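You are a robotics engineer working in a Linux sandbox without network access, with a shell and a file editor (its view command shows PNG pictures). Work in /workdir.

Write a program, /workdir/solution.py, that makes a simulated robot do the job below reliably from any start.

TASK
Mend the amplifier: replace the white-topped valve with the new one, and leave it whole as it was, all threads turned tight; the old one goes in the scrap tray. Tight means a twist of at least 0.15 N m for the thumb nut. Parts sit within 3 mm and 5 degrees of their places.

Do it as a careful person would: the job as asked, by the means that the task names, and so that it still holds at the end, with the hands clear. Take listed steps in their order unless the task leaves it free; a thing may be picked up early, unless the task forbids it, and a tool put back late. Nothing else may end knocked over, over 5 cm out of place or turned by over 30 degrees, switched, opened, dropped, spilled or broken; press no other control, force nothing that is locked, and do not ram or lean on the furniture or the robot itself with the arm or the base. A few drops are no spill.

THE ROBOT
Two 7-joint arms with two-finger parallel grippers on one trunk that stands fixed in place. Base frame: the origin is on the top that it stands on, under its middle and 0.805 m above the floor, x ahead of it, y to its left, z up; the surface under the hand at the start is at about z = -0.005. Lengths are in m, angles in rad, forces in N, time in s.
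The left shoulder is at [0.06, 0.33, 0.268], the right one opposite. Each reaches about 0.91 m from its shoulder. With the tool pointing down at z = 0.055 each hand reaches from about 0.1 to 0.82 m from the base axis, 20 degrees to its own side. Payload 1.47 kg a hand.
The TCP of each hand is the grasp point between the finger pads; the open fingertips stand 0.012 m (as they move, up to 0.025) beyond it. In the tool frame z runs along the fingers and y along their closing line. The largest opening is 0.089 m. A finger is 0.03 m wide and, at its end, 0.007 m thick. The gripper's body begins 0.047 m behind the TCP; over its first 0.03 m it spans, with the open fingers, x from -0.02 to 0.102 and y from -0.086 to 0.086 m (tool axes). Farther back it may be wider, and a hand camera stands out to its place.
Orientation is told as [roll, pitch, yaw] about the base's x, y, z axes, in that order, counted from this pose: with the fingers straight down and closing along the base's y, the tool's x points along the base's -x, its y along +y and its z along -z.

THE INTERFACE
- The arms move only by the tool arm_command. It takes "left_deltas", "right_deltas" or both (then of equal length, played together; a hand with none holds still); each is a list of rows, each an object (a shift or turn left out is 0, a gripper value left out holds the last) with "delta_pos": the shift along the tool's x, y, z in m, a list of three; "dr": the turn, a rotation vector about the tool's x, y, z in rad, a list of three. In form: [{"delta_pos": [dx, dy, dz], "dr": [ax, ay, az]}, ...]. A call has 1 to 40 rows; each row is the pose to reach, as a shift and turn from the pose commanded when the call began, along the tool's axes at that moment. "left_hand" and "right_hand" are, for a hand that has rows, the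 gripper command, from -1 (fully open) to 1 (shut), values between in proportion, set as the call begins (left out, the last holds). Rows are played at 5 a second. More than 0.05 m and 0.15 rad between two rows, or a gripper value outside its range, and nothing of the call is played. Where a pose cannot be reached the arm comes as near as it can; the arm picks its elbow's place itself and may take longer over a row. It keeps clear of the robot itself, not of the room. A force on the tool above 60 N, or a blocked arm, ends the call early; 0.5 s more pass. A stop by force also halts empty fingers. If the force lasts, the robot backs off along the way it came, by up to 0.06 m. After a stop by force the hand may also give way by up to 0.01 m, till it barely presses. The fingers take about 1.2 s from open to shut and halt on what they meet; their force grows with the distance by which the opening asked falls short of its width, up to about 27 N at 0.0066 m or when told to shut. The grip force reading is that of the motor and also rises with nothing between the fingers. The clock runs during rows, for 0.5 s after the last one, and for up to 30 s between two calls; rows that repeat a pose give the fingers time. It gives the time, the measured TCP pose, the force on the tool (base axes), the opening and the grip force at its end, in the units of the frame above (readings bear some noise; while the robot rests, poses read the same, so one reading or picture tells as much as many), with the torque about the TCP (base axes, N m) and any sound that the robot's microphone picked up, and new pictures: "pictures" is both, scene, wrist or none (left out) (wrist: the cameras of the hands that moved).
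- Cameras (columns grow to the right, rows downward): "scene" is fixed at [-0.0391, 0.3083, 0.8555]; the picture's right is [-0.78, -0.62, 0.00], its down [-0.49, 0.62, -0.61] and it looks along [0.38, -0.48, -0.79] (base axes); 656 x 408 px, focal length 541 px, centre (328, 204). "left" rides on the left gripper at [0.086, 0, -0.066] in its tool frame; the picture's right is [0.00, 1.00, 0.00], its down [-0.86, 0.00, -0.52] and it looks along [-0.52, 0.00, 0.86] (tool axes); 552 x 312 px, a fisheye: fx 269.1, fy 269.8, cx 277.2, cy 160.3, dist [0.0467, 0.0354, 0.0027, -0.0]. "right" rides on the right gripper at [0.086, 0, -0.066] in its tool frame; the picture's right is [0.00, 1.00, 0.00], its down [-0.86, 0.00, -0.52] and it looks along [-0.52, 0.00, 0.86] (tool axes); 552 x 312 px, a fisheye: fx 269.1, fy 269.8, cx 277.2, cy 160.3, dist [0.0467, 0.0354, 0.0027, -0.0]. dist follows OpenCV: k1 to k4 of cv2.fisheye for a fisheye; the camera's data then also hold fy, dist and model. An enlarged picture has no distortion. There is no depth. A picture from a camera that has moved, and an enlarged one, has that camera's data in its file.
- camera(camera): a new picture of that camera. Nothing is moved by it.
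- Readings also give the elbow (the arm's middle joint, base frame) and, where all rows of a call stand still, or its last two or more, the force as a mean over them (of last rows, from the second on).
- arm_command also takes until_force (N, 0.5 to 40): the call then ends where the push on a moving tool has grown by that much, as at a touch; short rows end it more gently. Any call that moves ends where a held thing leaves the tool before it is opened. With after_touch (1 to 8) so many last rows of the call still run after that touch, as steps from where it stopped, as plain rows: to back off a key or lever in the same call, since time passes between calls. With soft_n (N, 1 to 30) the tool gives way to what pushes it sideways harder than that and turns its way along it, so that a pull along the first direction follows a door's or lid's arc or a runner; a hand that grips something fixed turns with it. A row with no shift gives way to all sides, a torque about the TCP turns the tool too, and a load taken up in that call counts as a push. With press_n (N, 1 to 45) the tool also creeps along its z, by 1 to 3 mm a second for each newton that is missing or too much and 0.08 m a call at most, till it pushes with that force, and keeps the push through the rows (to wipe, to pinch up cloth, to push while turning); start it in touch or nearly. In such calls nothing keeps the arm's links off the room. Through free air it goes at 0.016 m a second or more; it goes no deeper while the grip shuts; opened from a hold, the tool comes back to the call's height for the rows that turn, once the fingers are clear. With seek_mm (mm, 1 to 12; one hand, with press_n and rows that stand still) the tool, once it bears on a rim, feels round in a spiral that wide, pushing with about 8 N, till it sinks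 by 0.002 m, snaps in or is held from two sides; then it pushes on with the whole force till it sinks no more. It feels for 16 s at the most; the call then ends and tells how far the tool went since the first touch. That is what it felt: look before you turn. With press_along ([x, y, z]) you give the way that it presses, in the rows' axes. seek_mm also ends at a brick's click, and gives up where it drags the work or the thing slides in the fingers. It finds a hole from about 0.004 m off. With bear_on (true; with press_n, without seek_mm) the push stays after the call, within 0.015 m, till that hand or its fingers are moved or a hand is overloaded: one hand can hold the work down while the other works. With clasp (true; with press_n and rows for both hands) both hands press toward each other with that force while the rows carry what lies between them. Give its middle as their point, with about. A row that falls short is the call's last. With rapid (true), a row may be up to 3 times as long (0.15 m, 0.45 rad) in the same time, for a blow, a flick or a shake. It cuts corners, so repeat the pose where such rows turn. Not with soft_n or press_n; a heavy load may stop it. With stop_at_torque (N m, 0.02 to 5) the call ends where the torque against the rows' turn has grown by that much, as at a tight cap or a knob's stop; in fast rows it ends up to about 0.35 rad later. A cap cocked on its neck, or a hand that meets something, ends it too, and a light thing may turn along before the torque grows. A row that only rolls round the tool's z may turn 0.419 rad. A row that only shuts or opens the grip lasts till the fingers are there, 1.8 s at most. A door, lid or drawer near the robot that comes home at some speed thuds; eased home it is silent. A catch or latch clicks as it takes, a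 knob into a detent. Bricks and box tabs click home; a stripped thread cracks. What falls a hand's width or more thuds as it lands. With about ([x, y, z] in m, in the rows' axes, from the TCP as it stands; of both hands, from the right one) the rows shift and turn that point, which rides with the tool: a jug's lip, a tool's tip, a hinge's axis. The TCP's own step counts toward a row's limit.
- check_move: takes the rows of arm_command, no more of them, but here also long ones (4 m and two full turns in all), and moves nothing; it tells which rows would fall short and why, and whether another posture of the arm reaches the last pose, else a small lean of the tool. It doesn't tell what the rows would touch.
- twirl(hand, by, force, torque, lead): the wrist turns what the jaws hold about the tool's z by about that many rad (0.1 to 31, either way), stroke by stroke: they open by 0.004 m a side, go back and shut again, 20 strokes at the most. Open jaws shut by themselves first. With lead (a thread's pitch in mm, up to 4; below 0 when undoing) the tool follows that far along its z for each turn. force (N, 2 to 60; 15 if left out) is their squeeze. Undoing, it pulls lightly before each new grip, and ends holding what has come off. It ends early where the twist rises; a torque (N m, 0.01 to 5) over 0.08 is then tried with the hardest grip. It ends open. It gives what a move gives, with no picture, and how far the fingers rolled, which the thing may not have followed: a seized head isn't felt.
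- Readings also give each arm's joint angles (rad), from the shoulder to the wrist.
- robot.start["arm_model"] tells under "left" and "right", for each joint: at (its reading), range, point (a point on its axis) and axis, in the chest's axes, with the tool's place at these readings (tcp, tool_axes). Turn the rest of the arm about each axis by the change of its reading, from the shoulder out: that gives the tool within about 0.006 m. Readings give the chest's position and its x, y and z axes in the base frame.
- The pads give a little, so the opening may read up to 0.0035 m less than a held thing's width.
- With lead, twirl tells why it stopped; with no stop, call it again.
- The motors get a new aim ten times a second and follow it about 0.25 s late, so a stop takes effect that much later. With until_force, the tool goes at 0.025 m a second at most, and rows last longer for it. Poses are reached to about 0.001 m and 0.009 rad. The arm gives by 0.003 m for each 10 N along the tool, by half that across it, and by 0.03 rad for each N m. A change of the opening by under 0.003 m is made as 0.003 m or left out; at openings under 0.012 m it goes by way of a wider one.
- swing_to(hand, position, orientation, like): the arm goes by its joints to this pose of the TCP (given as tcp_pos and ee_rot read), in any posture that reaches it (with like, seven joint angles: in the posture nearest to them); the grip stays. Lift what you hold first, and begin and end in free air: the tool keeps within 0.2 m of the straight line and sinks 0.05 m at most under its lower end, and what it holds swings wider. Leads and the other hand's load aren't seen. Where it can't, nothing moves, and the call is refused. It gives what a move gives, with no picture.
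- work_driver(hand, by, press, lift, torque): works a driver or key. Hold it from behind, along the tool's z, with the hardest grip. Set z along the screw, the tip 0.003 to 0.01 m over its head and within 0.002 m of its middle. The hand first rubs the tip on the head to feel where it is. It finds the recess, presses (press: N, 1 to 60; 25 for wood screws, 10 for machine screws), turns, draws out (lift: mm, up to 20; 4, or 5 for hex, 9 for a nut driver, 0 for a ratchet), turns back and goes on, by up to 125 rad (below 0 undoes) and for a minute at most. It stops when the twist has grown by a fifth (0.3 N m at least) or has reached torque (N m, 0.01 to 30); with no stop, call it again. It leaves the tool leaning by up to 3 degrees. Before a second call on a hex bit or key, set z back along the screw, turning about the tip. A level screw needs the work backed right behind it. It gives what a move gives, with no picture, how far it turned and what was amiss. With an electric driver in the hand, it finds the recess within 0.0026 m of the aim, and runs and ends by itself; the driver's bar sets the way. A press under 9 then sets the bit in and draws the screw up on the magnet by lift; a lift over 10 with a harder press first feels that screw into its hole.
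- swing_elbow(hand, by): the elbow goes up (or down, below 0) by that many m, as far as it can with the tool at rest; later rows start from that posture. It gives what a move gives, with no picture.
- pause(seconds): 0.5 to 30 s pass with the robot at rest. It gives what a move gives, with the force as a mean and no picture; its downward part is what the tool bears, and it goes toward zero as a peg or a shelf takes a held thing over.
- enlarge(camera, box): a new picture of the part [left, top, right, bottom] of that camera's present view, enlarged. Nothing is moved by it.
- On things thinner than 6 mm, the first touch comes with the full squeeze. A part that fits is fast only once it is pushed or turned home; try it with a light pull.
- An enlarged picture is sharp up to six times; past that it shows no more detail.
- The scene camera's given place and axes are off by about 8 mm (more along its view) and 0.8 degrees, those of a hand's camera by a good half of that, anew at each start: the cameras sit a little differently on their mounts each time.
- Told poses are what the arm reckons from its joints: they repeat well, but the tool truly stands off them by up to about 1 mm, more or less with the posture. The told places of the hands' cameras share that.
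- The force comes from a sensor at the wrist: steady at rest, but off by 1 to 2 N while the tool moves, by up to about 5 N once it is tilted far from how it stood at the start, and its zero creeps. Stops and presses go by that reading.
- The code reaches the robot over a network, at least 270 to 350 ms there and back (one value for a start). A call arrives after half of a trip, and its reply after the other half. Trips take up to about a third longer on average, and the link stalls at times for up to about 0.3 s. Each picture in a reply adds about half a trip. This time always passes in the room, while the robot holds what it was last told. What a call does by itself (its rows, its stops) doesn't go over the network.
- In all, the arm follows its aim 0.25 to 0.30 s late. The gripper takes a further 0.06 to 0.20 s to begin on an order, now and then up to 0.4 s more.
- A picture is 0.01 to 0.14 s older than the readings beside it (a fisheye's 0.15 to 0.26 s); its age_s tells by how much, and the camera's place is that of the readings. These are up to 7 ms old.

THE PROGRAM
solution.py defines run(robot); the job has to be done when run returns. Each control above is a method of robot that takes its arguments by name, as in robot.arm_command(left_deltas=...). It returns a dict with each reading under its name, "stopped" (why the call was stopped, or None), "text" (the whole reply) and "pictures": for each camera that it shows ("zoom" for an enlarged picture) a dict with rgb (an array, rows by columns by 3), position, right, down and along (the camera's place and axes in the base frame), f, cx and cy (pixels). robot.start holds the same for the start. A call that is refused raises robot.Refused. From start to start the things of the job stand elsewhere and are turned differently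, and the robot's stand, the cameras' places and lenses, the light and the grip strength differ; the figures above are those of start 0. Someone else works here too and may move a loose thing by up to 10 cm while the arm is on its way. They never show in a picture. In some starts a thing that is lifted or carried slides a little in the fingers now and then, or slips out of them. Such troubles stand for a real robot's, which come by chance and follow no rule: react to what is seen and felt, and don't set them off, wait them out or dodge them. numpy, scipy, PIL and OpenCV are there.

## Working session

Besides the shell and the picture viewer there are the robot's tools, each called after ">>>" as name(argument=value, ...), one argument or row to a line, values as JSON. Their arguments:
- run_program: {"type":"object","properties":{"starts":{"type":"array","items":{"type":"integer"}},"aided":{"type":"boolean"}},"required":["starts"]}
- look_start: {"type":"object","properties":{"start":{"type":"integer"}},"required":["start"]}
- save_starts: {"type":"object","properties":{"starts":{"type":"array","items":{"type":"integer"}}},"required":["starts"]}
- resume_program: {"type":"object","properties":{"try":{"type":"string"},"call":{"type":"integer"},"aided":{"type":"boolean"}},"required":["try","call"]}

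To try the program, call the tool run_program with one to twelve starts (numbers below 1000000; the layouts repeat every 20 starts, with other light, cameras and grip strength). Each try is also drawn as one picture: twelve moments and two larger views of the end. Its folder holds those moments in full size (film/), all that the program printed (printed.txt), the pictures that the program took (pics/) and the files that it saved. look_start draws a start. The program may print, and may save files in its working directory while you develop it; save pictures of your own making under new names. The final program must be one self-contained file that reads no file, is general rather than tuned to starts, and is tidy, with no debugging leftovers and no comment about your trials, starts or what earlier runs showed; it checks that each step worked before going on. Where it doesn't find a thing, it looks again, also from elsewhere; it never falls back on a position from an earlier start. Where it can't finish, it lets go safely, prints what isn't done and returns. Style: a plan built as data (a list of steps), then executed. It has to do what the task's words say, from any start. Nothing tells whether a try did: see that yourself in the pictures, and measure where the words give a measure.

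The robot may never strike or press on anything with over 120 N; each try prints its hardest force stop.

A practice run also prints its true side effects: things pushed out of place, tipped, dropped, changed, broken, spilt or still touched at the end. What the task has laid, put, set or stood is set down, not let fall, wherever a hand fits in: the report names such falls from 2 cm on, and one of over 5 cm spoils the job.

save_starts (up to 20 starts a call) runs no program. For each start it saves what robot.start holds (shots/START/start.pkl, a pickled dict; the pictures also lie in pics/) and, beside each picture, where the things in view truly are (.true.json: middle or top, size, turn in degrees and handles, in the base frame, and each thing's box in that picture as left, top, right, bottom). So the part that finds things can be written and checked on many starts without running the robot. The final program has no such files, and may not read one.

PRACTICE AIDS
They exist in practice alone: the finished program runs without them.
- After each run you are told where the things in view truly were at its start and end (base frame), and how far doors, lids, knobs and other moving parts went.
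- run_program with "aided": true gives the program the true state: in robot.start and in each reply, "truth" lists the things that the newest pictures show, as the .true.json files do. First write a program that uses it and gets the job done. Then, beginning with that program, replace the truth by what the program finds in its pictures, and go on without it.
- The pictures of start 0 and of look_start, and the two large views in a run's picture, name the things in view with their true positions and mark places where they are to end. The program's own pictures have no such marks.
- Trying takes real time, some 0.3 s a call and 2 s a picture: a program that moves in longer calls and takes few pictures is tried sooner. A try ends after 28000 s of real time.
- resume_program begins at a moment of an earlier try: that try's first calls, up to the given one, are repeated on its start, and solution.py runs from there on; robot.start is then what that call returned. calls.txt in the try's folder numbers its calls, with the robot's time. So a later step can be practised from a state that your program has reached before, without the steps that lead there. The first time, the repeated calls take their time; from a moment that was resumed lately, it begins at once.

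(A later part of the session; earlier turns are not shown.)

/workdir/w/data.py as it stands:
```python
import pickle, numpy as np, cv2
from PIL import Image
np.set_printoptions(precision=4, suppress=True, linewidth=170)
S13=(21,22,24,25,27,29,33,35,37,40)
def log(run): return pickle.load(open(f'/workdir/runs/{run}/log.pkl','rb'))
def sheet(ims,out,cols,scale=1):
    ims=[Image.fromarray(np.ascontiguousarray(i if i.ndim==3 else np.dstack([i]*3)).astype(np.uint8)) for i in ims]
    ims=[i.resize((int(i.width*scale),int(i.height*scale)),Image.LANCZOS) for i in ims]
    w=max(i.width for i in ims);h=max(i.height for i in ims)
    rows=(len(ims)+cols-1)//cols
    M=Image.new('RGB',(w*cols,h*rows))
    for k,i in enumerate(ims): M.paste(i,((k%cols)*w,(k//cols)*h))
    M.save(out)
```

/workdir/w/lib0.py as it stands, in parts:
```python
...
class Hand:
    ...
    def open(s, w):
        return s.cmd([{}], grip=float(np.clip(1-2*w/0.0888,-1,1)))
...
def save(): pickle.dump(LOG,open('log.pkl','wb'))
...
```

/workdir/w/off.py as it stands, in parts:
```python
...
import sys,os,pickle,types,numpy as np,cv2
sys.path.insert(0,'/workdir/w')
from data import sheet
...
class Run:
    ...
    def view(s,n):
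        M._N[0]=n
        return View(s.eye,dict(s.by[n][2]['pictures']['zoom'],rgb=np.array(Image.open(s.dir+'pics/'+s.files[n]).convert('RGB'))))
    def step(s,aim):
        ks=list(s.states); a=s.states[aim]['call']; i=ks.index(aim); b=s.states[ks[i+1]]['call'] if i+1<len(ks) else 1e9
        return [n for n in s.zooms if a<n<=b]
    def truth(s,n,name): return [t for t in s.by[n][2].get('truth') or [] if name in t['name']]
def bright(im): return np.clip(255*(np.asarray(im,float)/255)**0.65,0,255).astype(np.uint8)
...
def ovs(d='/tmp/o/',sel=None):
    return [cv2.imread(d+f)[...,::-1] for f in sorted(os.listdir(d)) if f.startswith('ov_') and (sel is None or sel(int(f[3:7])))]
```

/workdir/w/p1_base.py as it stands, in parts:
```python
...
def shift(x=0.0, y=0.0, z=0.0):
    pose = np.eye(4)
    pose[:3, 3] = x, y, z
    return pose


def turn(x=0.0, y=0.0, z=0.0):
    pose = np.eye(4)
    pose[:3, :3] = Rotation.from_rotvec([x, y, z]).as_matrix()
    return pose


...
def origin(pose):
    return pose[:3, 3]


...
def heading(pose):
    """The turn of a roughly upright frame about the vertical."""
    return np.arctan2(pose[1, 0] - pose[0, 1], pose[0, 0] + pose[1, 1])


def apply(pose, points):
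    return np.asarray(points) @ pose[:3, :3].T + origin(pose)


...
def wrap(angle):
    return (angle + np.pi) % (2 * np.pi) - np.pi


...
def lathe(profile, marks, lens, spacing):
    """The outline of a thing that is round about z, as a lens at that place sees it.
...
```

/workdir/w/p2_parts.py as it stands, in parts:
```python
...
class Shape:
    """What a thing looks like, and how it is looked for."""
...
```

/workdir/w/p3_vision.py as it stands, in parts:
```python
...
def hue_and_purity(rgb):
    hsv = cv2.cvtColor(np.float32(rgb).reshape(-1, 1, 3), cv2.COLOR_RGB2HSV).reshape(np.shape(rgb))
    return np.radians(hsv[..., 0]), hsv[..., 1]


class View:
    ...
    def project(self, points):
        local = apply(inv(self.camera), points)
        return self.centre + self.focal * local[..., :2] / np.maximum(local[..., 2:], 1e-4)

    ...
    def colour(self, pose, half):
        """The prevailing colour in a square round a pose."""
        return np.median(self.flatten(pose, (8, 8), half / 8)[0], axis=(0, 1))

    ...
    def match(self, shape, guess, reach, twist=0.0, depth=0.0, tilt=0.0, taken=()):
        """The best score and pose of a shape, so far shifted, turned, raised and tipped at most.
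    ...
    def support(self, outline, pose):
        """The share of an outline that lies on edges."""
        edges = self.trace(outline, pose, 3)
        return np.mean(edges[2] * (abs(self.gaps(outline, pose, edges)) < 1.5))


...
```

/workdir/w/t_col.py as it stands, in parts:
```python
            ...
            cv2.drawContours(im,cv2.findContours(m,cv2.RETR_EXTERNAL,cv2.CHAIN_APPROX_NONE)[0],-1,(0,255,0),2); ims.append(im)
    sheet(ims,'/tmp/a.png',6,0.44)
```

```bash
cd /workdir; for s in 165 176 181 168 173 178; do echo "== $s"; grep -v "   \. " runs/025_start$s/notes.txt | awk '/DROP/{f=1} f' | cut -c1-190 | head -24; done
```

```text
== 165
[140 337.9] DROP right nut share 0.4987 at [0.042 0.147 0.198]
[142 339.7] DROP right nut amp frame [0.088 0.26  0.007] -139.0 tilt 0 [0.0, 0.013]
[142 339.7] DROP right nut amp frame [0.084 0.145 0.007] -147.0 tilt 180 [0.0, 0.013]
[144 343.8] SETBACK undo the right nut test drop
[149 352.0] search right nut 0 0.9536 [0.4054 0.2714 0.0122]
[151 352.0] see (0.012, 0.012) 0.88 [-0.12 -0.05 -2.1 ] [-0.  0. -0.] [0.4057 0.2709 0.0101]
[152 352.0] check every row is in reach
[152 352.0] chose 0.0079 [ 0.3508 -0.1697  0.0251  1.6617 -0.      0.    ]
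[156 365.2] see (0.012, 0.012) 0.6403 [-0.66  0.81 -1.4 ] [-0.  0. -0.] [0.4063 0.27   0.0087]
[156 365.2] SETBACK undo the right nut the right nut is not where it was
[162 381.4] search right nut 0 0.979 [0.4057 0.2709 0.0122]
[164 381.4] see (0.012, 0.012) 0.8 [-0.26 -0.09 -1.71] [-0.  0.  0.] [0.4059 0.2705 0.0105]
[165 381.4] check every row is in reach
[165 381.4] chose 0.0075 [ 0.3511 -0.1707  0.0255  1.6627  0.     -0.    ]
[169 394.8] see (0.012, 0.012) 0.6428 [-0.45  0.63 -1.73] [-0.  0.  0.] [0.4063 0.2698 0.0088]
[169 394.8] SETBACK undo the right nut the right nut is not where it was
[175 411.1] search right nut 0 0.9768 [0.4059 0.2705 0.0122]
[177 411.1] see (0.012, 0.012) 0.8 [-0.06  0.07 -1.86] [0. 0. 0.] [0.406  0.2704 0.0103]
[178 411.1] check every row is in reach
[178 411.1] chose 0.0074 [ 0.3512 -0.1709  0.0253  1.6629 -0.     -0.    ]
[182 424.5] see (0.012, 0.012) 0.6326 [-0.28  0.45 -2.04] [-0. -0. -0.] [0.4062 0.2699 0.0083]
[182 424.5] SETBACK undo the right nut the right nut is not where it was
[188 440.8] search right nut 0 0.974 [0.406  0.2704 0.0122]
[190 440.8] see (0.012, 0.012) 0.79 [-0.01  0.03 -1.71] [0. 0. 0.] [0.406  0.2704 0.0105]
== 176
[83 190.4] DROP left nut share 0.0596 at [0.004 0.091 0.197]
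[85 192.2] DROP left nut amp frame [0.088 0.242 0.007] 72.0 tilt 180 [0.003, 0.016]
[85 192.2] DROP left nut amp frame [-0.    -0.081  0.142] -95.0 tilt 0 [0.138, 0.151]
[87 196.0] SETBACK undo the left nut test drop
[92 202.8] search left nut 0 0.6955 [0.3905 0.319  0.0162]
[94 202.8] see (0.012, 0.012) 0.6804 [ 0.38  1.04 -4.04] [ 0. -0.  0.] [0.3907 0.321  0.0122]
[94 202.8] search left nut 0 0.5099 [0.3    0.1745 0.0162]
[94 202.8] search left nut 0.043 0.8198 [0.3822 0.295  0.0592]
[96 202.8] see (0.012, 0.012) 0.6733 [  9.21  23.71 -44.88] [-0.  0.  0.] [0.3903 0.3198 0.0143]
[96 202.8] search left nut 0.043 0.4541 [0.3033 0.1679 0.0592]
[96 202.8] search left nut 0.095 0.6461 [0.3734 0.2652 0.1112]
[98 202.8] see (0.012, 0.012) 0.2617 [  6.41  15.43 -24.72] [-0.  0. -0.] [0.3784 0.2805 0.0865]
[98 202.8] search left nut 0.095 0.4331 [0.2397 0.0613 0.1112]
[98 202.8] search left nut 0.134 0.5799 [0.366  0.2422 0.1502]
[100 208.3] search left nut 0 0.9507 [0.3905 0.3208 0.0162]
[102 208.3] see (0.012, 0.012) 0.6572 [ 0.35  0.21 -3.39] [-0. -0.  0.] [0.3909 0.3206 0.0128]
[102 208.3] search left nut 0 0.4103 [0.4304 0.2618 0.0162]
[102 208.3] search left nut 0.043 0.9101 [0.3876 0.306  0.0592]
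[104 208.3] see (0.012, 0.012) 0.6519 [  3.73  13.75 -45.76] [-0. -0. -0.] [0.3908 0.3204 0.0134]
[104 208.3] search left nut 0.043 0.4185 [0.422  0.2554 0.0592]
[104 208.3] search left nut 0.095 0.7223 [0.3828 0.2891 0.1112]
[106 208.3] see (0.012, 0.012) 0.3317 [  3.17  10.13 -32.2 ] [-0.  0. -0.] [0.3858 0.299  0.079 ]
[106 208.3] search left nut 0.095 0.4148 [0.1724 0.3256 0.1112]
[106 208.3] search left nut 0.134 0.5568 [0.3807 0.2763 0.1502]
== 181
[142 340.5] DROP right nut share 0.3258 at [0.026 0.123 0.198]
[144 342.4] DROP right nut amp frame [0.09  0.258 0.007] -122.0 tilt 0 [0.004, 0.017]
[144 342.4] DROP right nut amp frame [0.056 0.118 0.05 ] -114.0 tilt 0 [0.047, 0.06]
[146 346.5] SETBACK undo the right nut test drop
[151 353.9] search right nut 0 0.8586 [0.4078 0.1393 0.0171]
[153 353.9] see (0.012, 0.012) 0.95 [-1.61 -3.79 44.02] [ 0. -0.  0.] [0.4043 0.1349 0.0611]
[154 353.9] check every row is in reach
[154 353.9] chose 0.0052 [ 0.3957 -0.5156  0.0761 -1.16    0.     -0.    ]
[156 361.0] SETBACK undo the right nut something stood in the way
[162 371.6] search right nut 0 0.872 [0.403  0.1409 0.0171]
[164 371.6] see (0.012, 0.012) 0.9095 [ 3.04 -6.16 44.05] [-0.  0. -0.] [0.4045 0.135  0.0611]
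[165 371.6] check every row is in reach
[165 371.6] chose 0.0042 [ 0.3926 -0.5059  0.0783 -0.8556 -0.1956 -0.0416]
[169 379.5] see (0.012, 0.012) 0.1201 [-2.93 -2.25  2.64] [-0.  0.  0.] [0.4021 0.1322 0.0638]
[169 379.5] SETBACK undo the right nut the right nut is not where it was
[175 390.1] search right nut 0 0.8447 [0.4024 0.1406 0.0171]
[177 390.1] see (0.012, 0.012) 0.91 [ 1.27 -6.48 43.83] [-0. -0. -0.] [0.4044 0.1348 0.0609]
[178 390.1] check every row is in reach
[178 390.1] chose 0.004 [ 0.3926 -0.5065  0.078  -0.855  -0.1956 -0.0416]
[182 398.4] see (0.012, 0.012) 0.1256 [-2.88 -2.14  2.65] [-0.  0. -0.] [0.402  0.1321 0.0636]
[182 398.4] SETBACK undo the right nut the right nut is not where it was
[188 409.8] search right nut 0 0.8542 [0.4022 0.1404 0.0171]
[190 409.8] see (0.012, 0.012) 0.9322 [ 1.34 -6.41 43.96] [-0. -0.  0.] [0.4043 0.1347 0.0611]
[191 409.8] check every row is in reach
== 168
[132 317.4] DROP right nut share 0.4529 at [0.042 0.147 0.198]
[134 319.4] DROP right nut amp frame [0.088 0.259 0.006] 175.0 tilt 0 [0.001, 0.014]
[134 319.4] DROP right nut amp frame [-0.006  0.154  0.006] -99.0 tilt 180 [0.001, 0.014]
[136 323.5] SETBACK undo the right nut test drop
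[141 331.0] search right nut 0 0.9642 [0.2954 0.2569 0.0147]
[143 331.0] see (0.012, 0.012) 0.67 [ 0.05  0.18 -2.46] [ 0. -0. -0.] [0.2956 0.2561 0.0122]
[143 331.0] search right nut 0 0.4308 [0.4209 0.297  0.0147]
[143 331.0] search right nut 0.043 0.949 [0.3049 0.2522 0.0577]
[145 331.0] see (0.012, 0.012) 0.68 [-10.05   5.51 -44.7 ] [-0. -0.  0.] [0.2956 0.2561 0.013 ]
[145 331.0] search right nut 0.043 0.482 [0.4798 0.2536 0.0577]
[145 331.0] search right nut 0.095 0.6487 [0.3153 0.2477 0.1097]
[147 331.0] see (0.012, 0.012) 0.3438 [ -3.14   2.97 -19.26] [-0.  0. -0.] [0.3128 0.2499 0.0904]
[147 331.0] search right nut 0.095 0.446 [0.4798 0.2536 0.1097]
[147 331.0] search right nut 0.134 0.4036 [0.4406 0.2445 0.1487]
[149 336.9] search right nut 0 0.9801 [0.2953 0.2562 0.0147]
[151 336.9] see (0.012, 0.012) 0.66 [ 0.1   0.14 -2.1 ] [ 0. -0. -0.] [0.2957 0.2569 0.0126]
[151 336.9] search right nut 0 0.481 [0.4989 0.2634 0.0147]
[151 336.9] search right nut 0.043 0.9613 [0.3069 0.2646 0.0577]
[153 336.9] see (0.012, 0.012) 0.66 [-13.4   -6.67 -45.04] [ 0. -0. -0.] [0.2958 0.2569 0.0127]
[153 336.9] search right nut 0.043 0.4859 [0.4822 0.2701 0.0577]
[153 336.9] search right nut 0.095 0.5496 [0.3204 0.2743 0.1097]
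[153 336.9] search right nut 0.134 0.4438 [0.469  0.3106 0.1487]
[155 341.9] search right nut 0 0.9714 [0.2949 0.2561 0.0147]
[157 341.9] see (0.012, 0.012) 0.66 [ 0.05  0.13 -2.52] [-0. -0. -0.] [0.2959 0.2559 0.0122]
== 173
[133 304.9] DROP right nut share 0.4728 at [0.043 0.147 0.198]
[135 306.8] DROP right nut amp frame [0.09  0.26  0.006] -133.0 tilt 0 [0.005, 0.018]
[135 306.8] DROP right nut amp frame [0.106 0.134 0.01 ] -114.0 tilt 90 [0.0, 0.03]
[137 310.6] SETBACK undo the right nut test drop
[142 318.2] search right nut 0 0.4118 [0.2456 0.1968 0.0175]
[142 318.2] search right nut 0.043 0.4313 [0.424  0.2876 0.0605]
[142 318.2] search right nut 0.095 0.4598 [0.3577 0.1252 0.1125]
[142 318.2] search right nut 0.134 0.4813 [0.3594 0.1446 0.1515]
[144 320.7] search right nut 0 0.4791 [0.4107 0.2513 0.0175]
[144 320.7] search right nut 0.043 0.5621 [0.4077 0.2614 0.0605]
[144 320.7] search right nut 0.095 0.4185 [0.4039 0.2735 0.1125]
[144 320.7] search right nut 0.134 0.3377 [0.2135 0.356  0.1515]
[146 323.3] search right nut 0 0.4482 [0.533  0.239  0.0175]
[146 323.3] search right nut 0.043 0.4102 [0.2922 0.1733 0.0605]
[146 323.3] search right nut 0.095 0.4335 [0.3297 0.2092 0.1125]
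[146 323.3] search right nut 0.134 0.5775 [0.3768 0.1453 0.1515]
[148 325.8] search right nut 0 0.439 [0.4968 0.2334 0.0175]
[148 325.8] search right nut 0.043 0.4122 [0.2685 0.242  0.0605]
[148 325.8] search right nut 0.095 0.4942 [0.3575 0.1205 0.1125]
[148 325.8] search right nut 0.134 0.5033 [0.3573 0.1284 0.1515]
[150 328.2] search right nut 0 0.5032 [0.4126 0.2551 0.0175]
[150 328.2] search right nut 0.043 0.4382 [0.1298 0.3556 0.0605]
[150 328.2] search right nut 0.095 0.4376 [0.3579 0.1249 0.1125]
[150 328.2] search right nut 0.134 0.427 [0.2974 0.2144 0.1515]
== 178
[134 324.9] DROP right nut share 0.1599 at [0.01  0.099 0.198]
[136 326.8] DROP right nut amp frame [0.089 0.261 0.007] 163.0 tilt 0 [0.005, 0.018]
[136 326.8] DROP right nut amp frame [0.009 0.118 0.05 ] 96.0 tilt 180 [0.048, 0.061]
[138 330.9] SETBACK undo the right nut test drop
[143 338.4] search right nut 0 0.8385 [0.3088 0.2181 0.0174]
[145 338.4] see (0.012, 0.012) 0.6026 [ 3.13 -6.22 32.35] [-0. -0.  0.] [0.3119 0.2118 0.0498]
[145 338.4] search right nut 0 0.4859 [0.2793 0.1852 0.0174]
[145 338.4] search right nut 0.043 0.8228 [0.3127 0.2102 0.0604]
[147 338.4] see (0.012, 0.012) 0.543 [-0.2   0.83 -3.3 ] [-0. -0.  0.] [0.3125 0.2106 0.0571]
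[147 338.4] search right nut 0.043 0.4633 [0.2871 0.1812 0.0604]
[147 338.4] search right nut 0.095 0.5172 [0.3174 0.2004 0.1124]
[147 338.4] search right nut 0.134 0.4749 [0.3644 0.1025 0.1514]
[149 343.4] search right nut 0 0.8049 [0.3031 0.2045 0.0174]
[151 343.4] see (0.012, 0.012) 0.68 [10.35  6.34 40.99] [ 0.  0. -0.] [0.3126 0.2099 0.0584]
[151 343.4] search right nut 0 0.4089 [0.4276 0.2727 0.0174]
[151 343.4] search right nut 0.043 0.8654 [0.3119 0.2093 0.0604]
[153 343.4] see (0.012, 0.012) 0.6757 [-0.19  0.1  -1.8 ] [-0.  0.  0.] [0.3127 0.2099 0.0586]
[153 343.4] search right nut 0.043 0.4158 [0.4207 0.2688 0.0604]
[153 343.4] search right nut 0.095 0.6026 [0.3237 0.216  0.1124]
[155 343.4] see (0.012, 0.012) 0.478 [ -8.44  -4.75 -38.92] [-0.  0.  0.] [0.3152 0.2114 0.0735]
[155 343.4] search right nut 0.095 0.4586 [0.1736 0.3373 0.1124]
[155 343.4] search right nut 0.134 0.4996 [0.3325 0.2208 0.1514]
[157 349.4] search right nut 0 0.8077 [0.2972 0.2169 0.0174]
[159 349.4] see (0.012, 0.012) 0.6632 [16.67 -7.45 40.87] [ 0.  0. -0.] [0.3129 0.2098 0.0583]
```

```bash
cd /workdir; cat > /tmp/a.py <<'E'
import sys; sys.path.insert(0,'/workdir/w')
from off import *
ims=[]
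for name,ns in (('025_start165',[151,156]),('025_start176',[102]),('025_start168',[143]),('025_start178',[151]),('025_start181',[153,169]),('025_start173',[142,144,146,148,150])):
    R=Run(name)
    for n in ns:
        v=R.view(n); im=bright(v.rgb)
        if name.endswith('173'):
            t=[t for t in R.truth(135,'nut') if t['tilt']==90][0]; u=v.project(np.array(t['centre'])).astype(int); print(im.shape,u)
            im=cv2.copyMakeBorder(im,100,100,100,100,0)[u[1]+60:u[1]+140,u[0]+20:u[0]+180]; im=cv2.resize(im,(640,320),interpolation=cv2.INTER_CUBIC)
        im=cv2.resize(im,(640,320)); cv2.putText(im,f'{name[-3:]} {n}',(5,25),0,0.8,(255,255,0),2); ims.append(im)
Image.fromarray(np.vstack([np.hstack(ims[i:i+3]) for i in range(0,12,3)])).save('/tmp/a.png')
E
python3 /tmp/a.py; grep -l "slipped" runs/0[12]*/notes.txt | head -20; grep -h "slipped" runs/0[12]*/notes.txt | cut -c1-150 | head -20
```

```text
(552, 552, 3) [228 261]
(552, 552, 3) [334 174]
(552, 552, 3) [298 315]
(552, 552, 3) [176 358]
(552, 552, 3) [142 232]
runs/019_start120/notes.txt
runs/019_start145/notes.txt
runs/019_start149/notes.txt
runs/020_start145/notes.txt
runs/020_start164/notes.txt
runs/020_start166/notes.txt
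[429 891.9] SETBACK set the right nut on what was held slipped out
[80 194.0] SETBACK undo the left nut what was held slipped out
[189 413.9] SETBACK take the bar off what was held slipped out
[188 441.5] SETBACK take the bar off what was held slipped out
[174 397.1] SETBACK take the bar off what was held slipped out
[523 1126.7] SETBACK set the left nut on what was held slipped out
[352 775.8] SETBACK put the bar on what was held slipped out
```

View /tmp/a.png

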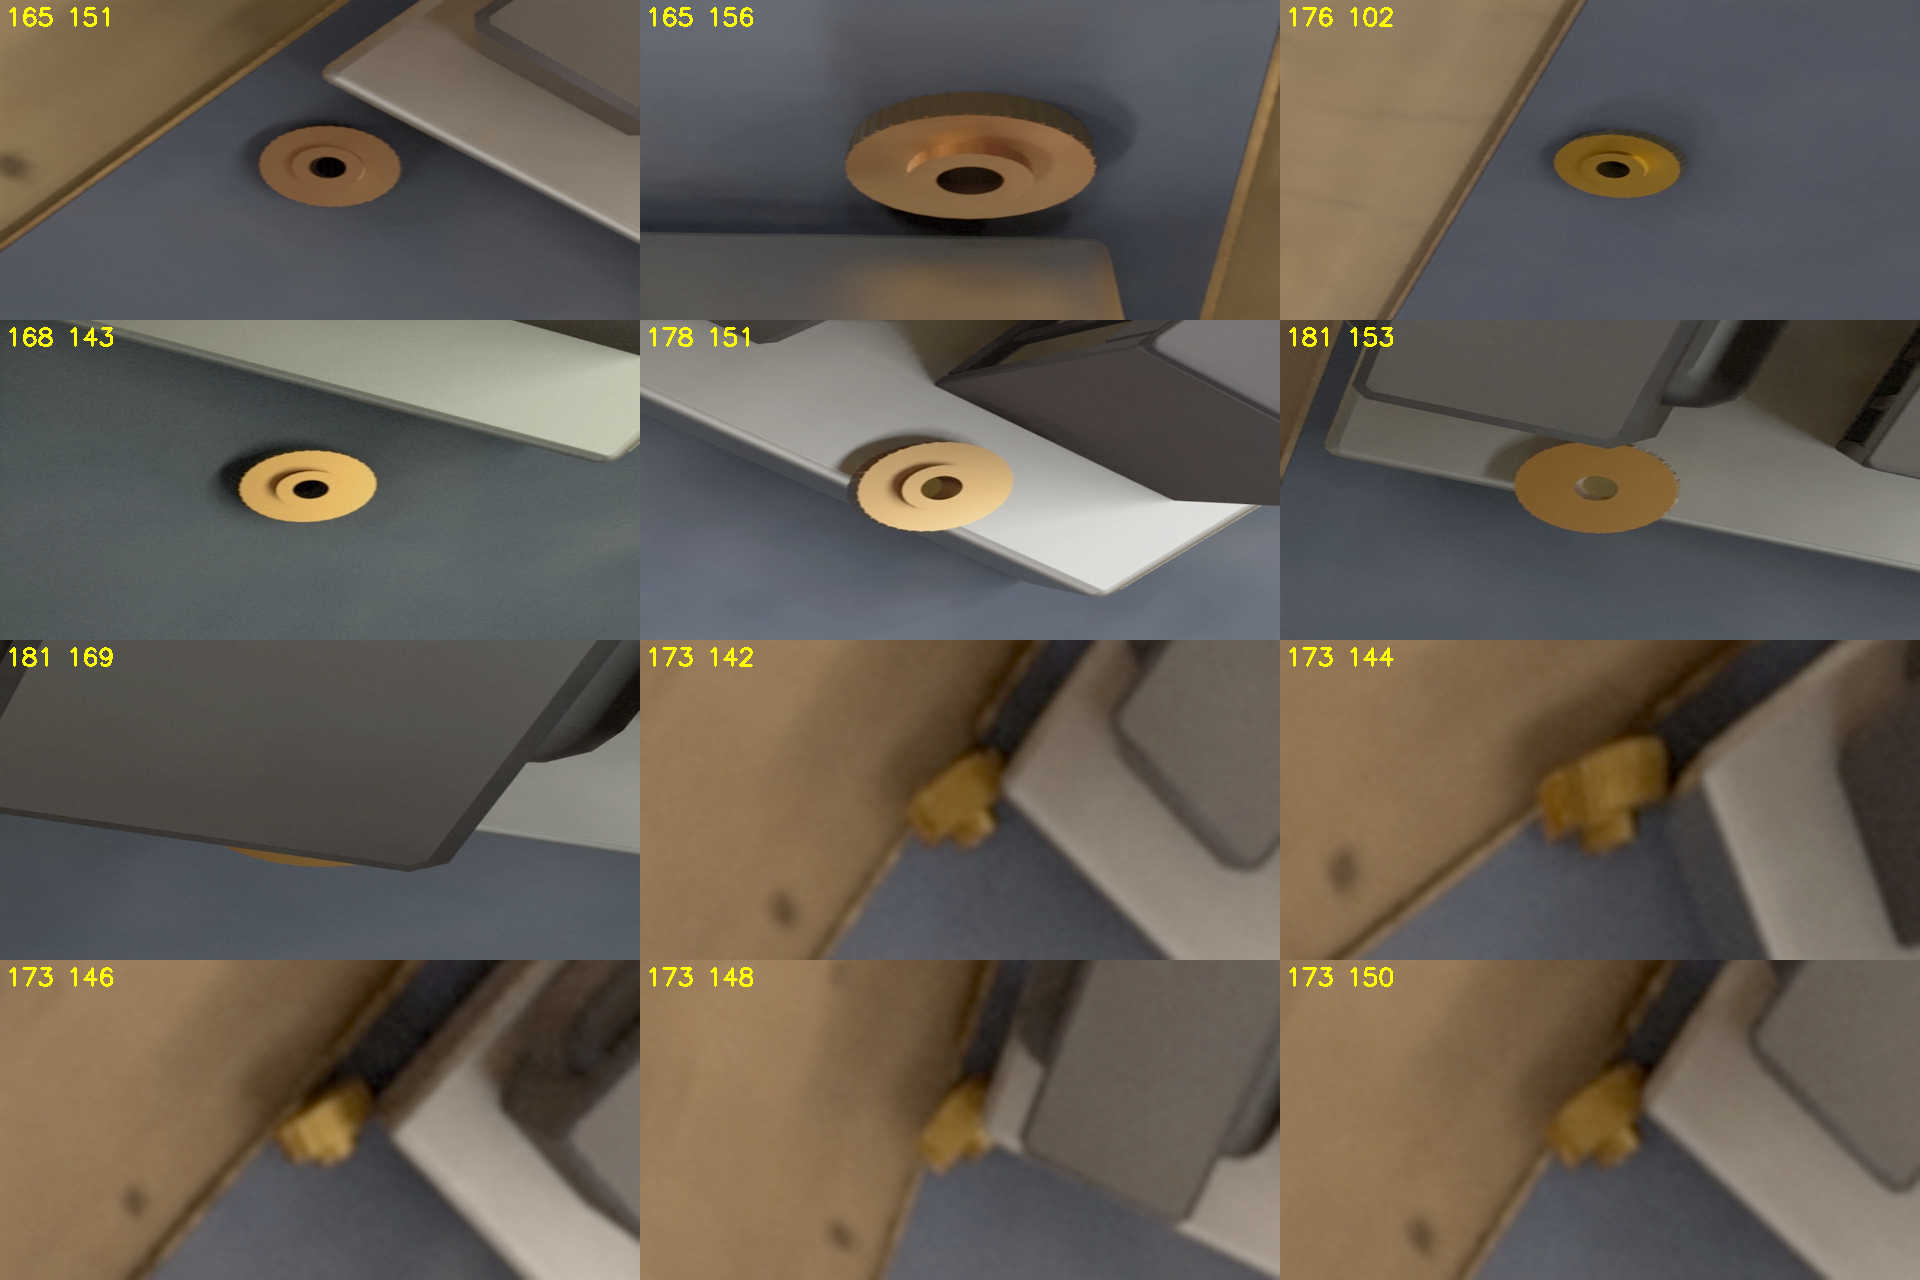

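```bash
cd /workdir; cat > /tmp/a.py <<'E'
import sys,glob,pickle; sys.path.insert(0,'/workdir/w')
from off import *
for f in sorted(glob.glob('runs/0[12]*/log.pkl')):
    L=pickle.load(open(f,'rb'))
    if not(isinstance(L,list) and all(isinstance(e,tuple) and len(e)==3 for e in L)): continue
    for i,(n,k,r) in enumerate(L):
        if 'left the tool' in (r.get('stopped') or ''):
            try: amp=list(pickle.load(open(f[:-7]+'states.pkl','rb')).values())[-1]['job']['amp']
            except Exception: amp=np.eye(4)
            print(f[5:-8],i,'w before',L[i-1][2].get('left_width') or L[i-2][2].get('left_width'),'tool at',apply(inv(amp),r['left_tcp_pos']).round(3),r['stopped'][:20], [l for l in r['text'].split('\n') if 'sound' in l or 'heard' in l])
            for j in range(i+1,min(len(L),i+30)):
                tr=L[j][2].get('truth')
                if tr:
                    for t in tr:
                        if 'nut' in t['name'] or 'keeper' in t['name']: print('     ',t['name'],apply(inv(amp),t['centre']).round(3),t.get('tilt'))
                    break
E
python3 /tmp/a.py | head -50
```

```text
(no output)
```

```bash
cd /workdir; sed -i "s#glob.glob('runs/#glob.glob('/workdir/runs/#; s#f\[5:-8\]#f[14:-8]#" /tmp/a.py; python3 /tmp/a.py | head -50; grep -n "slipped out" -B2 runs/019_start120/notes.txt | cut -c1-420
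```

```text
015_start120 69 w before 0.0229 tool at [0.079 0.224 0.269] stopped in row 21 (l ['heard: thud']
019_start120 429 w before 0.0231 tool at [0.091 0.239 0.052] stopped in row 6 (le []
      thumb nut [0.089 0.285 0.006] 0
      thumb nut [0.09  0.24  0.006] 0
      nut blank [ 0.135  0.559 -0.004] 90
019_start145 80 w before 0.0231 tool at [0.084 0.239 0.199] stopped in row 24 (l ['heard: thud']
      thumb nut [0.082 0.223 0.007] 0
      thumb nut [ 0.    -0.082  0.141] 0
      nut blank [ 0.135  0.56  -0.003] 90
019_start149 189 w before 0.022 tool at [0.019 0.091 0.2  ] stopped in row 8 (le []
      keeper bar [0.017 0.055 0.054] 90
      thumb nut [0.09  0.283 0.006] 0
      thumb nut [0.091 0.239 0.006] 0
020_start145 188 w before 0.0219 tool at [-0.001 -0.     0.161] stopped in row 6 (le []
      keeper bar [-0.001  0.     0.116] 0
      thumb nut [0.091 0.259 0.007] 0
      thumb nut [0.089 0.218 0.007] 0
020_start164 174 w before 0.0221 tool at [-0.001 -0.     0.195] stopped in row 4 (le ['heard: thud']
      keeper bar [-0.125 -0.001  0.003] 180
      thumb nut [0.09  0.259 0.006] 0
      thumb nut [0.089 0.217 0.006] 0
020_start164 523 w before 0.0232 tool at [0.063 0.205 0.198] stopped in row 10 (l ['heard: thud']
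      keeper bar [-0.    -0.002  0.114] 180
      thumb nut [0.07  0.222 0.006] 0
      thumb nut [-0.    -0.082  0.14 ] 0
      nut blank [ 0.133  0.559 -0.004] 0
020_start166 352 w before 0.022 tool at [0.028 0.328 0.201] stopped in row 5 (le []
      keeper bar [0.03  0.324 0.004] 180
      thumb nut [0.091 0.26  0.006] 0
      thumb nut [0.09  0.219 0.006] 0
      nut blank [ 0.136  0.56  -0.004] 90
466-[428 889.7]    . l [0.4008 0.3015 0.031 ] e [-1.3 -0.  -0.7] [-1.  2.  1.] w 0.0231 F [0.  0.  1.1] T [ 0.02 -0.03  0.01] q [-1.5 -0.3  1.7  2.7  0.6  0.5 -0.4]  
467-[429 891.9]    . l [0.4016 0.3015 0.056 ] e [-0.5 -0.  -0.7] [-1.  2.  1.] w 0.0 F [-0.2  0.   0.7] T [ 0.02 -0.05  0.02] q [-1.3 -0.3  1.4  2.7  0.6  0.6 -0.4]  ['stopped in row 6 (left hand): the held thing left the tool; the commanded pose is now the measured one']
468:[429 891.9] SETBACK set the right nut on what was held slipped out
```

```bash
cd /workdir; cat > /tmp/a.py <<'E'
import sys; sys.path.insert(0,'/workdir/w')
from off import *
def over(h): return Shape(np.vstack([arc(0.012), arc(0.006, z=h, count=60), arc(0.0032, z=h, count=20)]), (0.012, 0.012), 0, 0.6, 0.7, 0.0003)
def see(view,shape,guess,reach=0.008,twist=0.06,depth=0.02,tilt=0):
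    pose = view.match(shape, guess, reach, twist, depth, tilt)[1]
    slack = [reach, reach, depth, tilt, tilt / 10, min(twist, shape.twist)]
    outline = shape.outline(view, pose)
    pose = fit([(view, outline)], pose, slack, (8, 4, 2.5))
    return round(view.support(outline,pose),2),((origin(pose)-origin(guess))*1000).round(1)
for name,n0,ns in (('025_start165',142,[151,156,164,169]),('025_start176',85,[94,102]),('025_start168',134,[143,151,157]),('025_start178',136,[145,151,159]),('025_start181',144,[153,164])):
    R=Run(name)
    t=R.truth(n0,'thumb nut'); t=[x for x in t if x['tilt']==180] or t[1:]; c=np.array(t[0]['centre'])
    g=shift(*c)@shift(z=0.0015 if t[0]['tilt']==180 else 0.0065)
    for n in ns:
        v=R.view(n)
        print(name,n,t[0]['tilt'],see(v,NUT,g),*[see(v,over(h),g) for h in (0.004,0.005)])
ims=ovs(); sheet([cv2.resize(i,(480,240)) for i in ims[2::3]],4,'/tmp/a.png') if 0 else None
ims=[cv2.resize(i,(480,300)) for i in ims[2::3]][:12]
Image.fromarray(np.vstack([np.hstack(ims[i:i+4]) for i in range(0,12,4)])).save('/tmp/a.png')
E
python3 /tmp/a.py
```

```text
025_start165 151 180 (np.float32(0.86), array([-0.3, -0.1,  2.5])) (np.float32(0.88), array([-0.3, -0.1,  1.9])) (np.float32(0.88), array([-0.3, -0.1,  1.7]))
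025_start165 156 180 (np.float32(0.29), array([ 1.4,  9.6, 19.9])) (np.float32(0.76), array([ 0.3, -1.1,  1. ])) (np.float32(0.47), array([ 0.2, -1.4, -0.4]))
025_start165 164 180 (np.float32(0.78), array([-0.1, -0.5,  2.9])) (np.float32(0.76), array([-0.1, -0.5,  2.4])) (np.float32(0.76), array([-0.1, -0.5,  2.5]))
025_start165 169 180 (np.float32(0.24), array([ 1.7,  8.8, 19.3])) (np.float32(0.73), array([ 0.3, -1.3,  1.2])) (np.float32(0.48), array([ 0.3, -1.5, -0.2]))
025_start176 94 180 (np.float32(0.68), array([ 0.7, -0.2,  1. ])) (np.float32(0.77), array([ 0.9,  0.5, -0.2])) (np.float32(0.63), array([ 1.7,  3. , -5.4]))
025_start176 102 180 (np.float32(0.67), array([ 0.9, -0.3,  1.2])) (np.float32(0.82), array([ 1. , -0.1,  0.5])) (np.float32(0.82), array([ 1. , -0. , -0.5]))
025_start168 143 180 (np.float32(0.68), array([1.6, 0.1, 2.7])) (np.float32(0.74), array([1.4, 0.2, 1.8])) (np.float32(0.74), array([1.5, 0.2, 1.9]))
025_start168 151 180 (np.float32(0.65), array([1.8, 0.9, 3.2])) (np.float32(0.73), array([1.5, 0.7, 2.2])) (np.float32(0.73), array([1.7, 0.8, 2.4]))
025_start168 157 180 (np.float32(0.67), array([ 2. , -0.1,  2.8])) (np.float32(0.73), array([ 1.4, -0. ,  1.6])) (np.float32(0.59), array([-0.4,  0.3, -3.3]))
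025_start178 145 180 (np.float32(0.54), array([-1.4,  0.3,  3.6])) (np.float32(0.69), array([-1.1, -0.3,  2.7])) (np.float32(0.7), array([-1. , -0.6,  3.5]))
025_start178 151 180 (np.float32(0.68), array([-1.3, -0.1,  3.1])) (np.float32(0.76), array([-1.3, -0.1,  3.3])) (np.float32(0.75), array([-1.1,  0. ,  3.5]))
025_start178 159 180 (np.float32(0.66), array([-1. , -0.3,  3.1])) (np.float32(0.73), array([-1.1, -0.3,  3. ])) (np.float32(0.65), array([-1.3, -0.1,  1.4]))
025_start181 153 0 (np.float32(0.95), array([ 0.3, -0.1,  0.8])) (np.float32(0.35), array([ 0.2, -0.2,  1.4])) (np.float32(0.35), array([ 0.2, -0.2,  1.5]))
025_start181 164 0 (np.float32(0.9), array([0.5, 0. , 0.9])) (np.float32(0.33), array([ 0.5, -0.1,  1.3])) (np.float32(0.32), array([ 0.5, -0.1,  1.3]))
```

View /tmp/a.png

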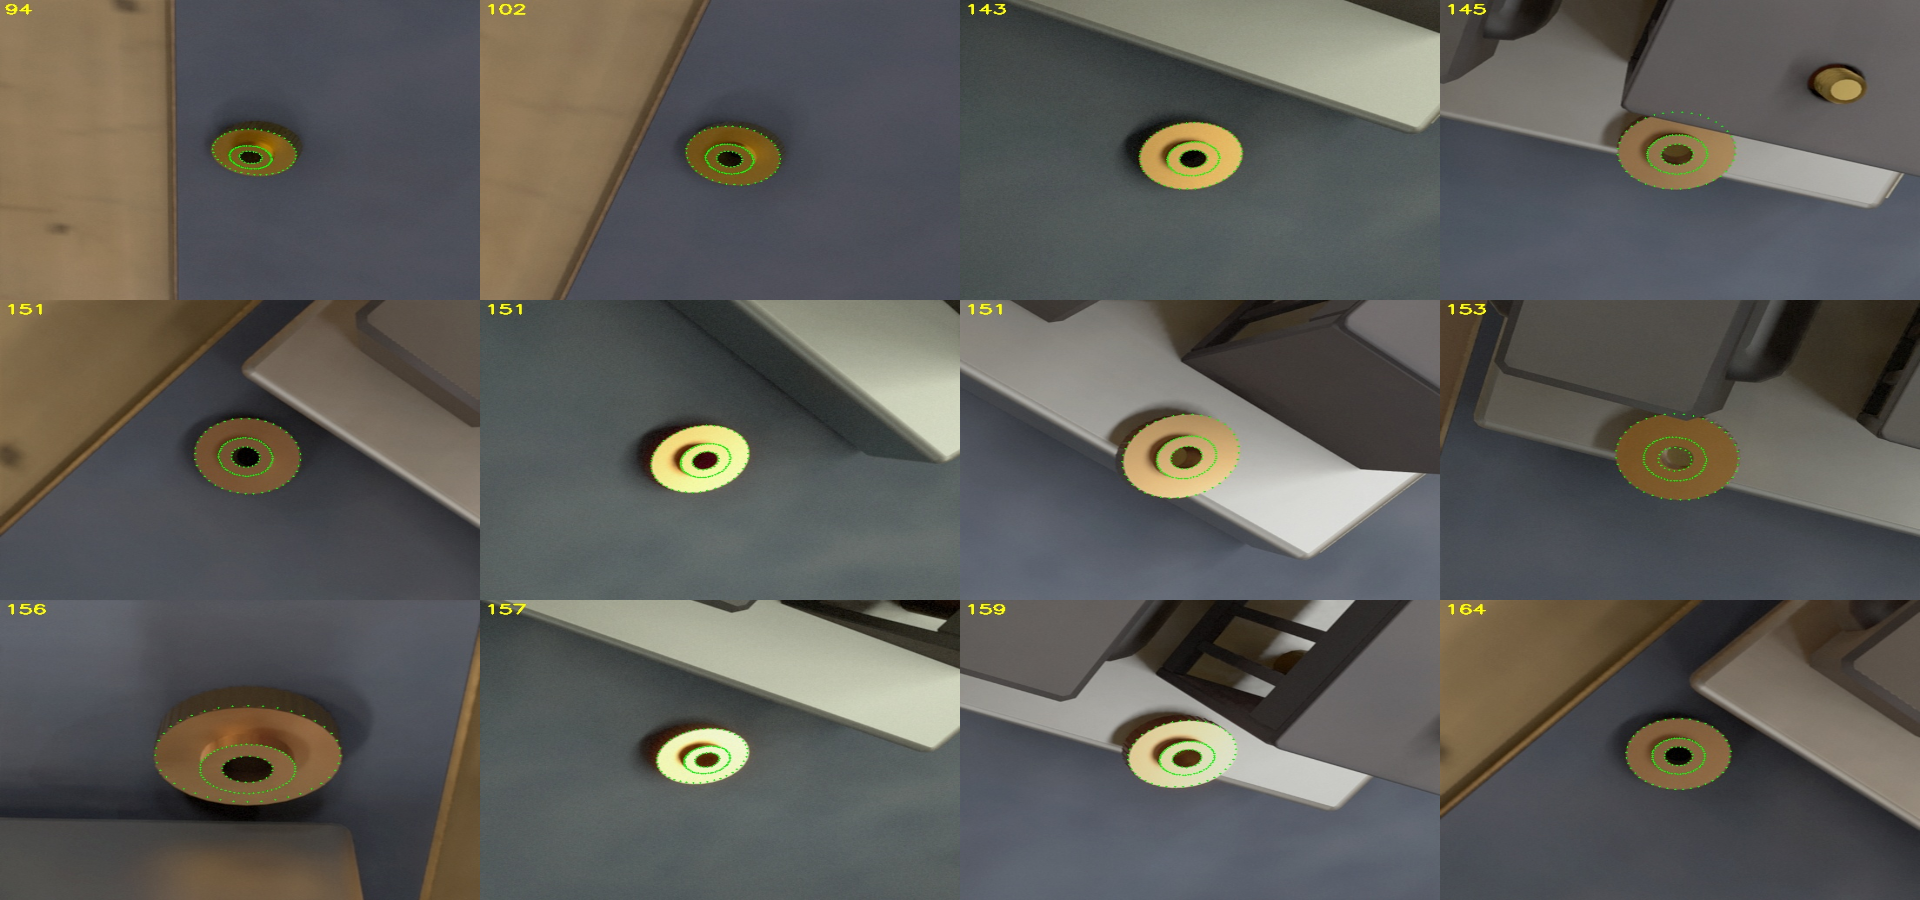

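```bash
cd /workdir; cat > /tmp/a.py <<'E'
import sys,time; sys.path.insert(0,'/workdir/w')
from off import *
PROF=[(-0.006501,0),(-0.0065,0.006),(-0.002501,0.006),(-0.0025,0.012),(0.0065,0.012),(0.006501,0)]
def edges(lens):
    lying=shift(z=-0.012)@turn(y=QUARTER)
    o=lathe(PROF,[-0.0065,-0.0025,0.0065],apply(inv(lying),lens),0.001)
    return np.c_[apply(lying,o[:,:3]),o[:,3:]@lying[:3,:3].T]
S=Shape(edges,(0.012,0.012),np.pi,0.5,0.7,0.0003)
R=Run('025_start173')
t=[t for t in R.truth(135,'nut') if t['tilt']==90][0]; c=np.array(t['centre']); print(c,t)
for n in (142,144,146,148,150):
    v=R.view(n); t0=time.time(); taken=[]
    for k in range(3):
        sc,p=v.match(S,R.amp@shift(0.043,0.147,0.024),0.15,np.pi,taken=taken); taken.append(p)
        print(n,round(sc,2),((origin(p)-c)*1000).round(),round(heading(p),2),round(time.time()-t0,1))
    sc,p=v.match(S,shift(*c)@shift(z=0.012),0.01,np.pi); o=S.outline(v,p); p=fit([(v,o)],p,[0.008,0.008,0.001,0,0,0.1],(4,2.5)); print('   near',round(sc,2),((origin(p)-c)*1000).round(),v.support(o,p))
E
python3 /tmp/a.py
```

```text
[0.409 0.253 0.015] {'name': 'thumb nut', 'centre': [0.409, 0.253, 0.015], 'size': [0.023, 0.023, 0.013], 'yaw': -114.0, 'tilt': 90, 'foot_top_z': [0.0, 0.03]}
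142 0.64 [-22. -87.  14.] -0.12 0.8
142 0.63 [ -21. -115.   14.] 3.02 1.7
142 0.62 [-18. -56.  14.] -0.12 2.5
   near 0.33 [ 3. -2. 12.] 0.6275514
144 0.63 [-85. -89.  14.] 3.02 0.9
144 0.6 [ -24. -103.   14.] 3.02 1.7
144 0.59 [-21. -84.  14.] 3.02 2.6
   near 0.38 [ 3. -1. 12.] 0.5515655
146 0.64 [-171.  -26.   14.] -1.69 0.8
146 0.63 [-77.   5.  14.] 1.45 1.6
146 0.62 [-99.   8.  14.] 1.45 2.4
   near 0.36 [ 1. -1. 12.] 0.4516129
148 0.67 [-78. -44.  14.] 3.02 0.9
148 0.65 [  2. -20.  14.] -3.1 1.8
148 0.64 [  -6. -127.   14.] -3.1 2.7
   near 0.44 [ 3. -0. 12.] 0.73140496
150 0.65 [-22. -86.  14.] -0.12 0.8
150 0.64 [ -21. -113.   14.] 3.02 1.6
150 0.64 [-79. -61.  14.] 3.02 2.4
   near 0.31 [ 3. -1. 12.] 0.68859965
```

```bash
cd /workdir; cat > /tmp/a.py <<'E'
import sys,time; sys.path.insert(0,'/workdir/w')
from off import *
ims=[]
for name,n in (('025_start173',142),('025_start173',144),('025_start165',149),('025_start176',92),('025_start168',141),('025_start178',143),('025_start181',151),('025_start169',None)):
    R=Run(name); z=R.step('undo the left nut'); v=R.view(z[2]); top=R.amp@shift(0,STUD_Y,NUT_TOP)
    tint=hue_and_purity(v.colour(top,0.008))
    v=R.view(n or R.step('put the old valve in the scrap tray')[0])
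    hue,pur=hue_and_purity(cv2.GaussianBlur(v.rgb,(0,0),1))
    print(name,np.round(tint,2),'bench',np.round(hue_and_purity(v.colour(R.amp@shift(0.15,0.15,-0.009),0.02)),2), np.round(hue_and_purity(v.colour(shift(0.41,0.253,0.02),0.004)),2))
    im=bright(v.rgb); m=(abs(wrap(hue-tint[0]))<0.11)&(pur>0.65*tint[1]); im[m]=im[m]*0.5+np.array([127,0,127])
    ims.append(cv2.resize(im,(440,440)))
Image.fromarray(np.vstack([np.hstack(ims[i:i+4]) for i in range(0,8,4)])).save('/tmp/a.png')
E
python3 /tmp/a.py
```

```text
025_start173 [0.51 0.97] bench [0.53 0.57] [0.57 0.84]
025_start173 [0.51 0.97] bench [0.53 0.57] [0.57 0.83]
025_start165 [0.38 0.78] bench [0.6  0.54] [4.97 0.08]
025_start176 [0.58 0.97] bench [0.58 0.49] [4.08 0.16]
025_start168 [0.45 0.88] bench [0.6  0.53] [2.63 0.07]
025_start178 [0.43 0.78] bench [0.58 0.52] [3.79 0.2 ]
025_start181 [0.45 0.91] bench [0.51 0.44] [3.81 0.17]
025_start169 [0.5  0.95] bench [6.02 0.04] [6.28 0.21]
```

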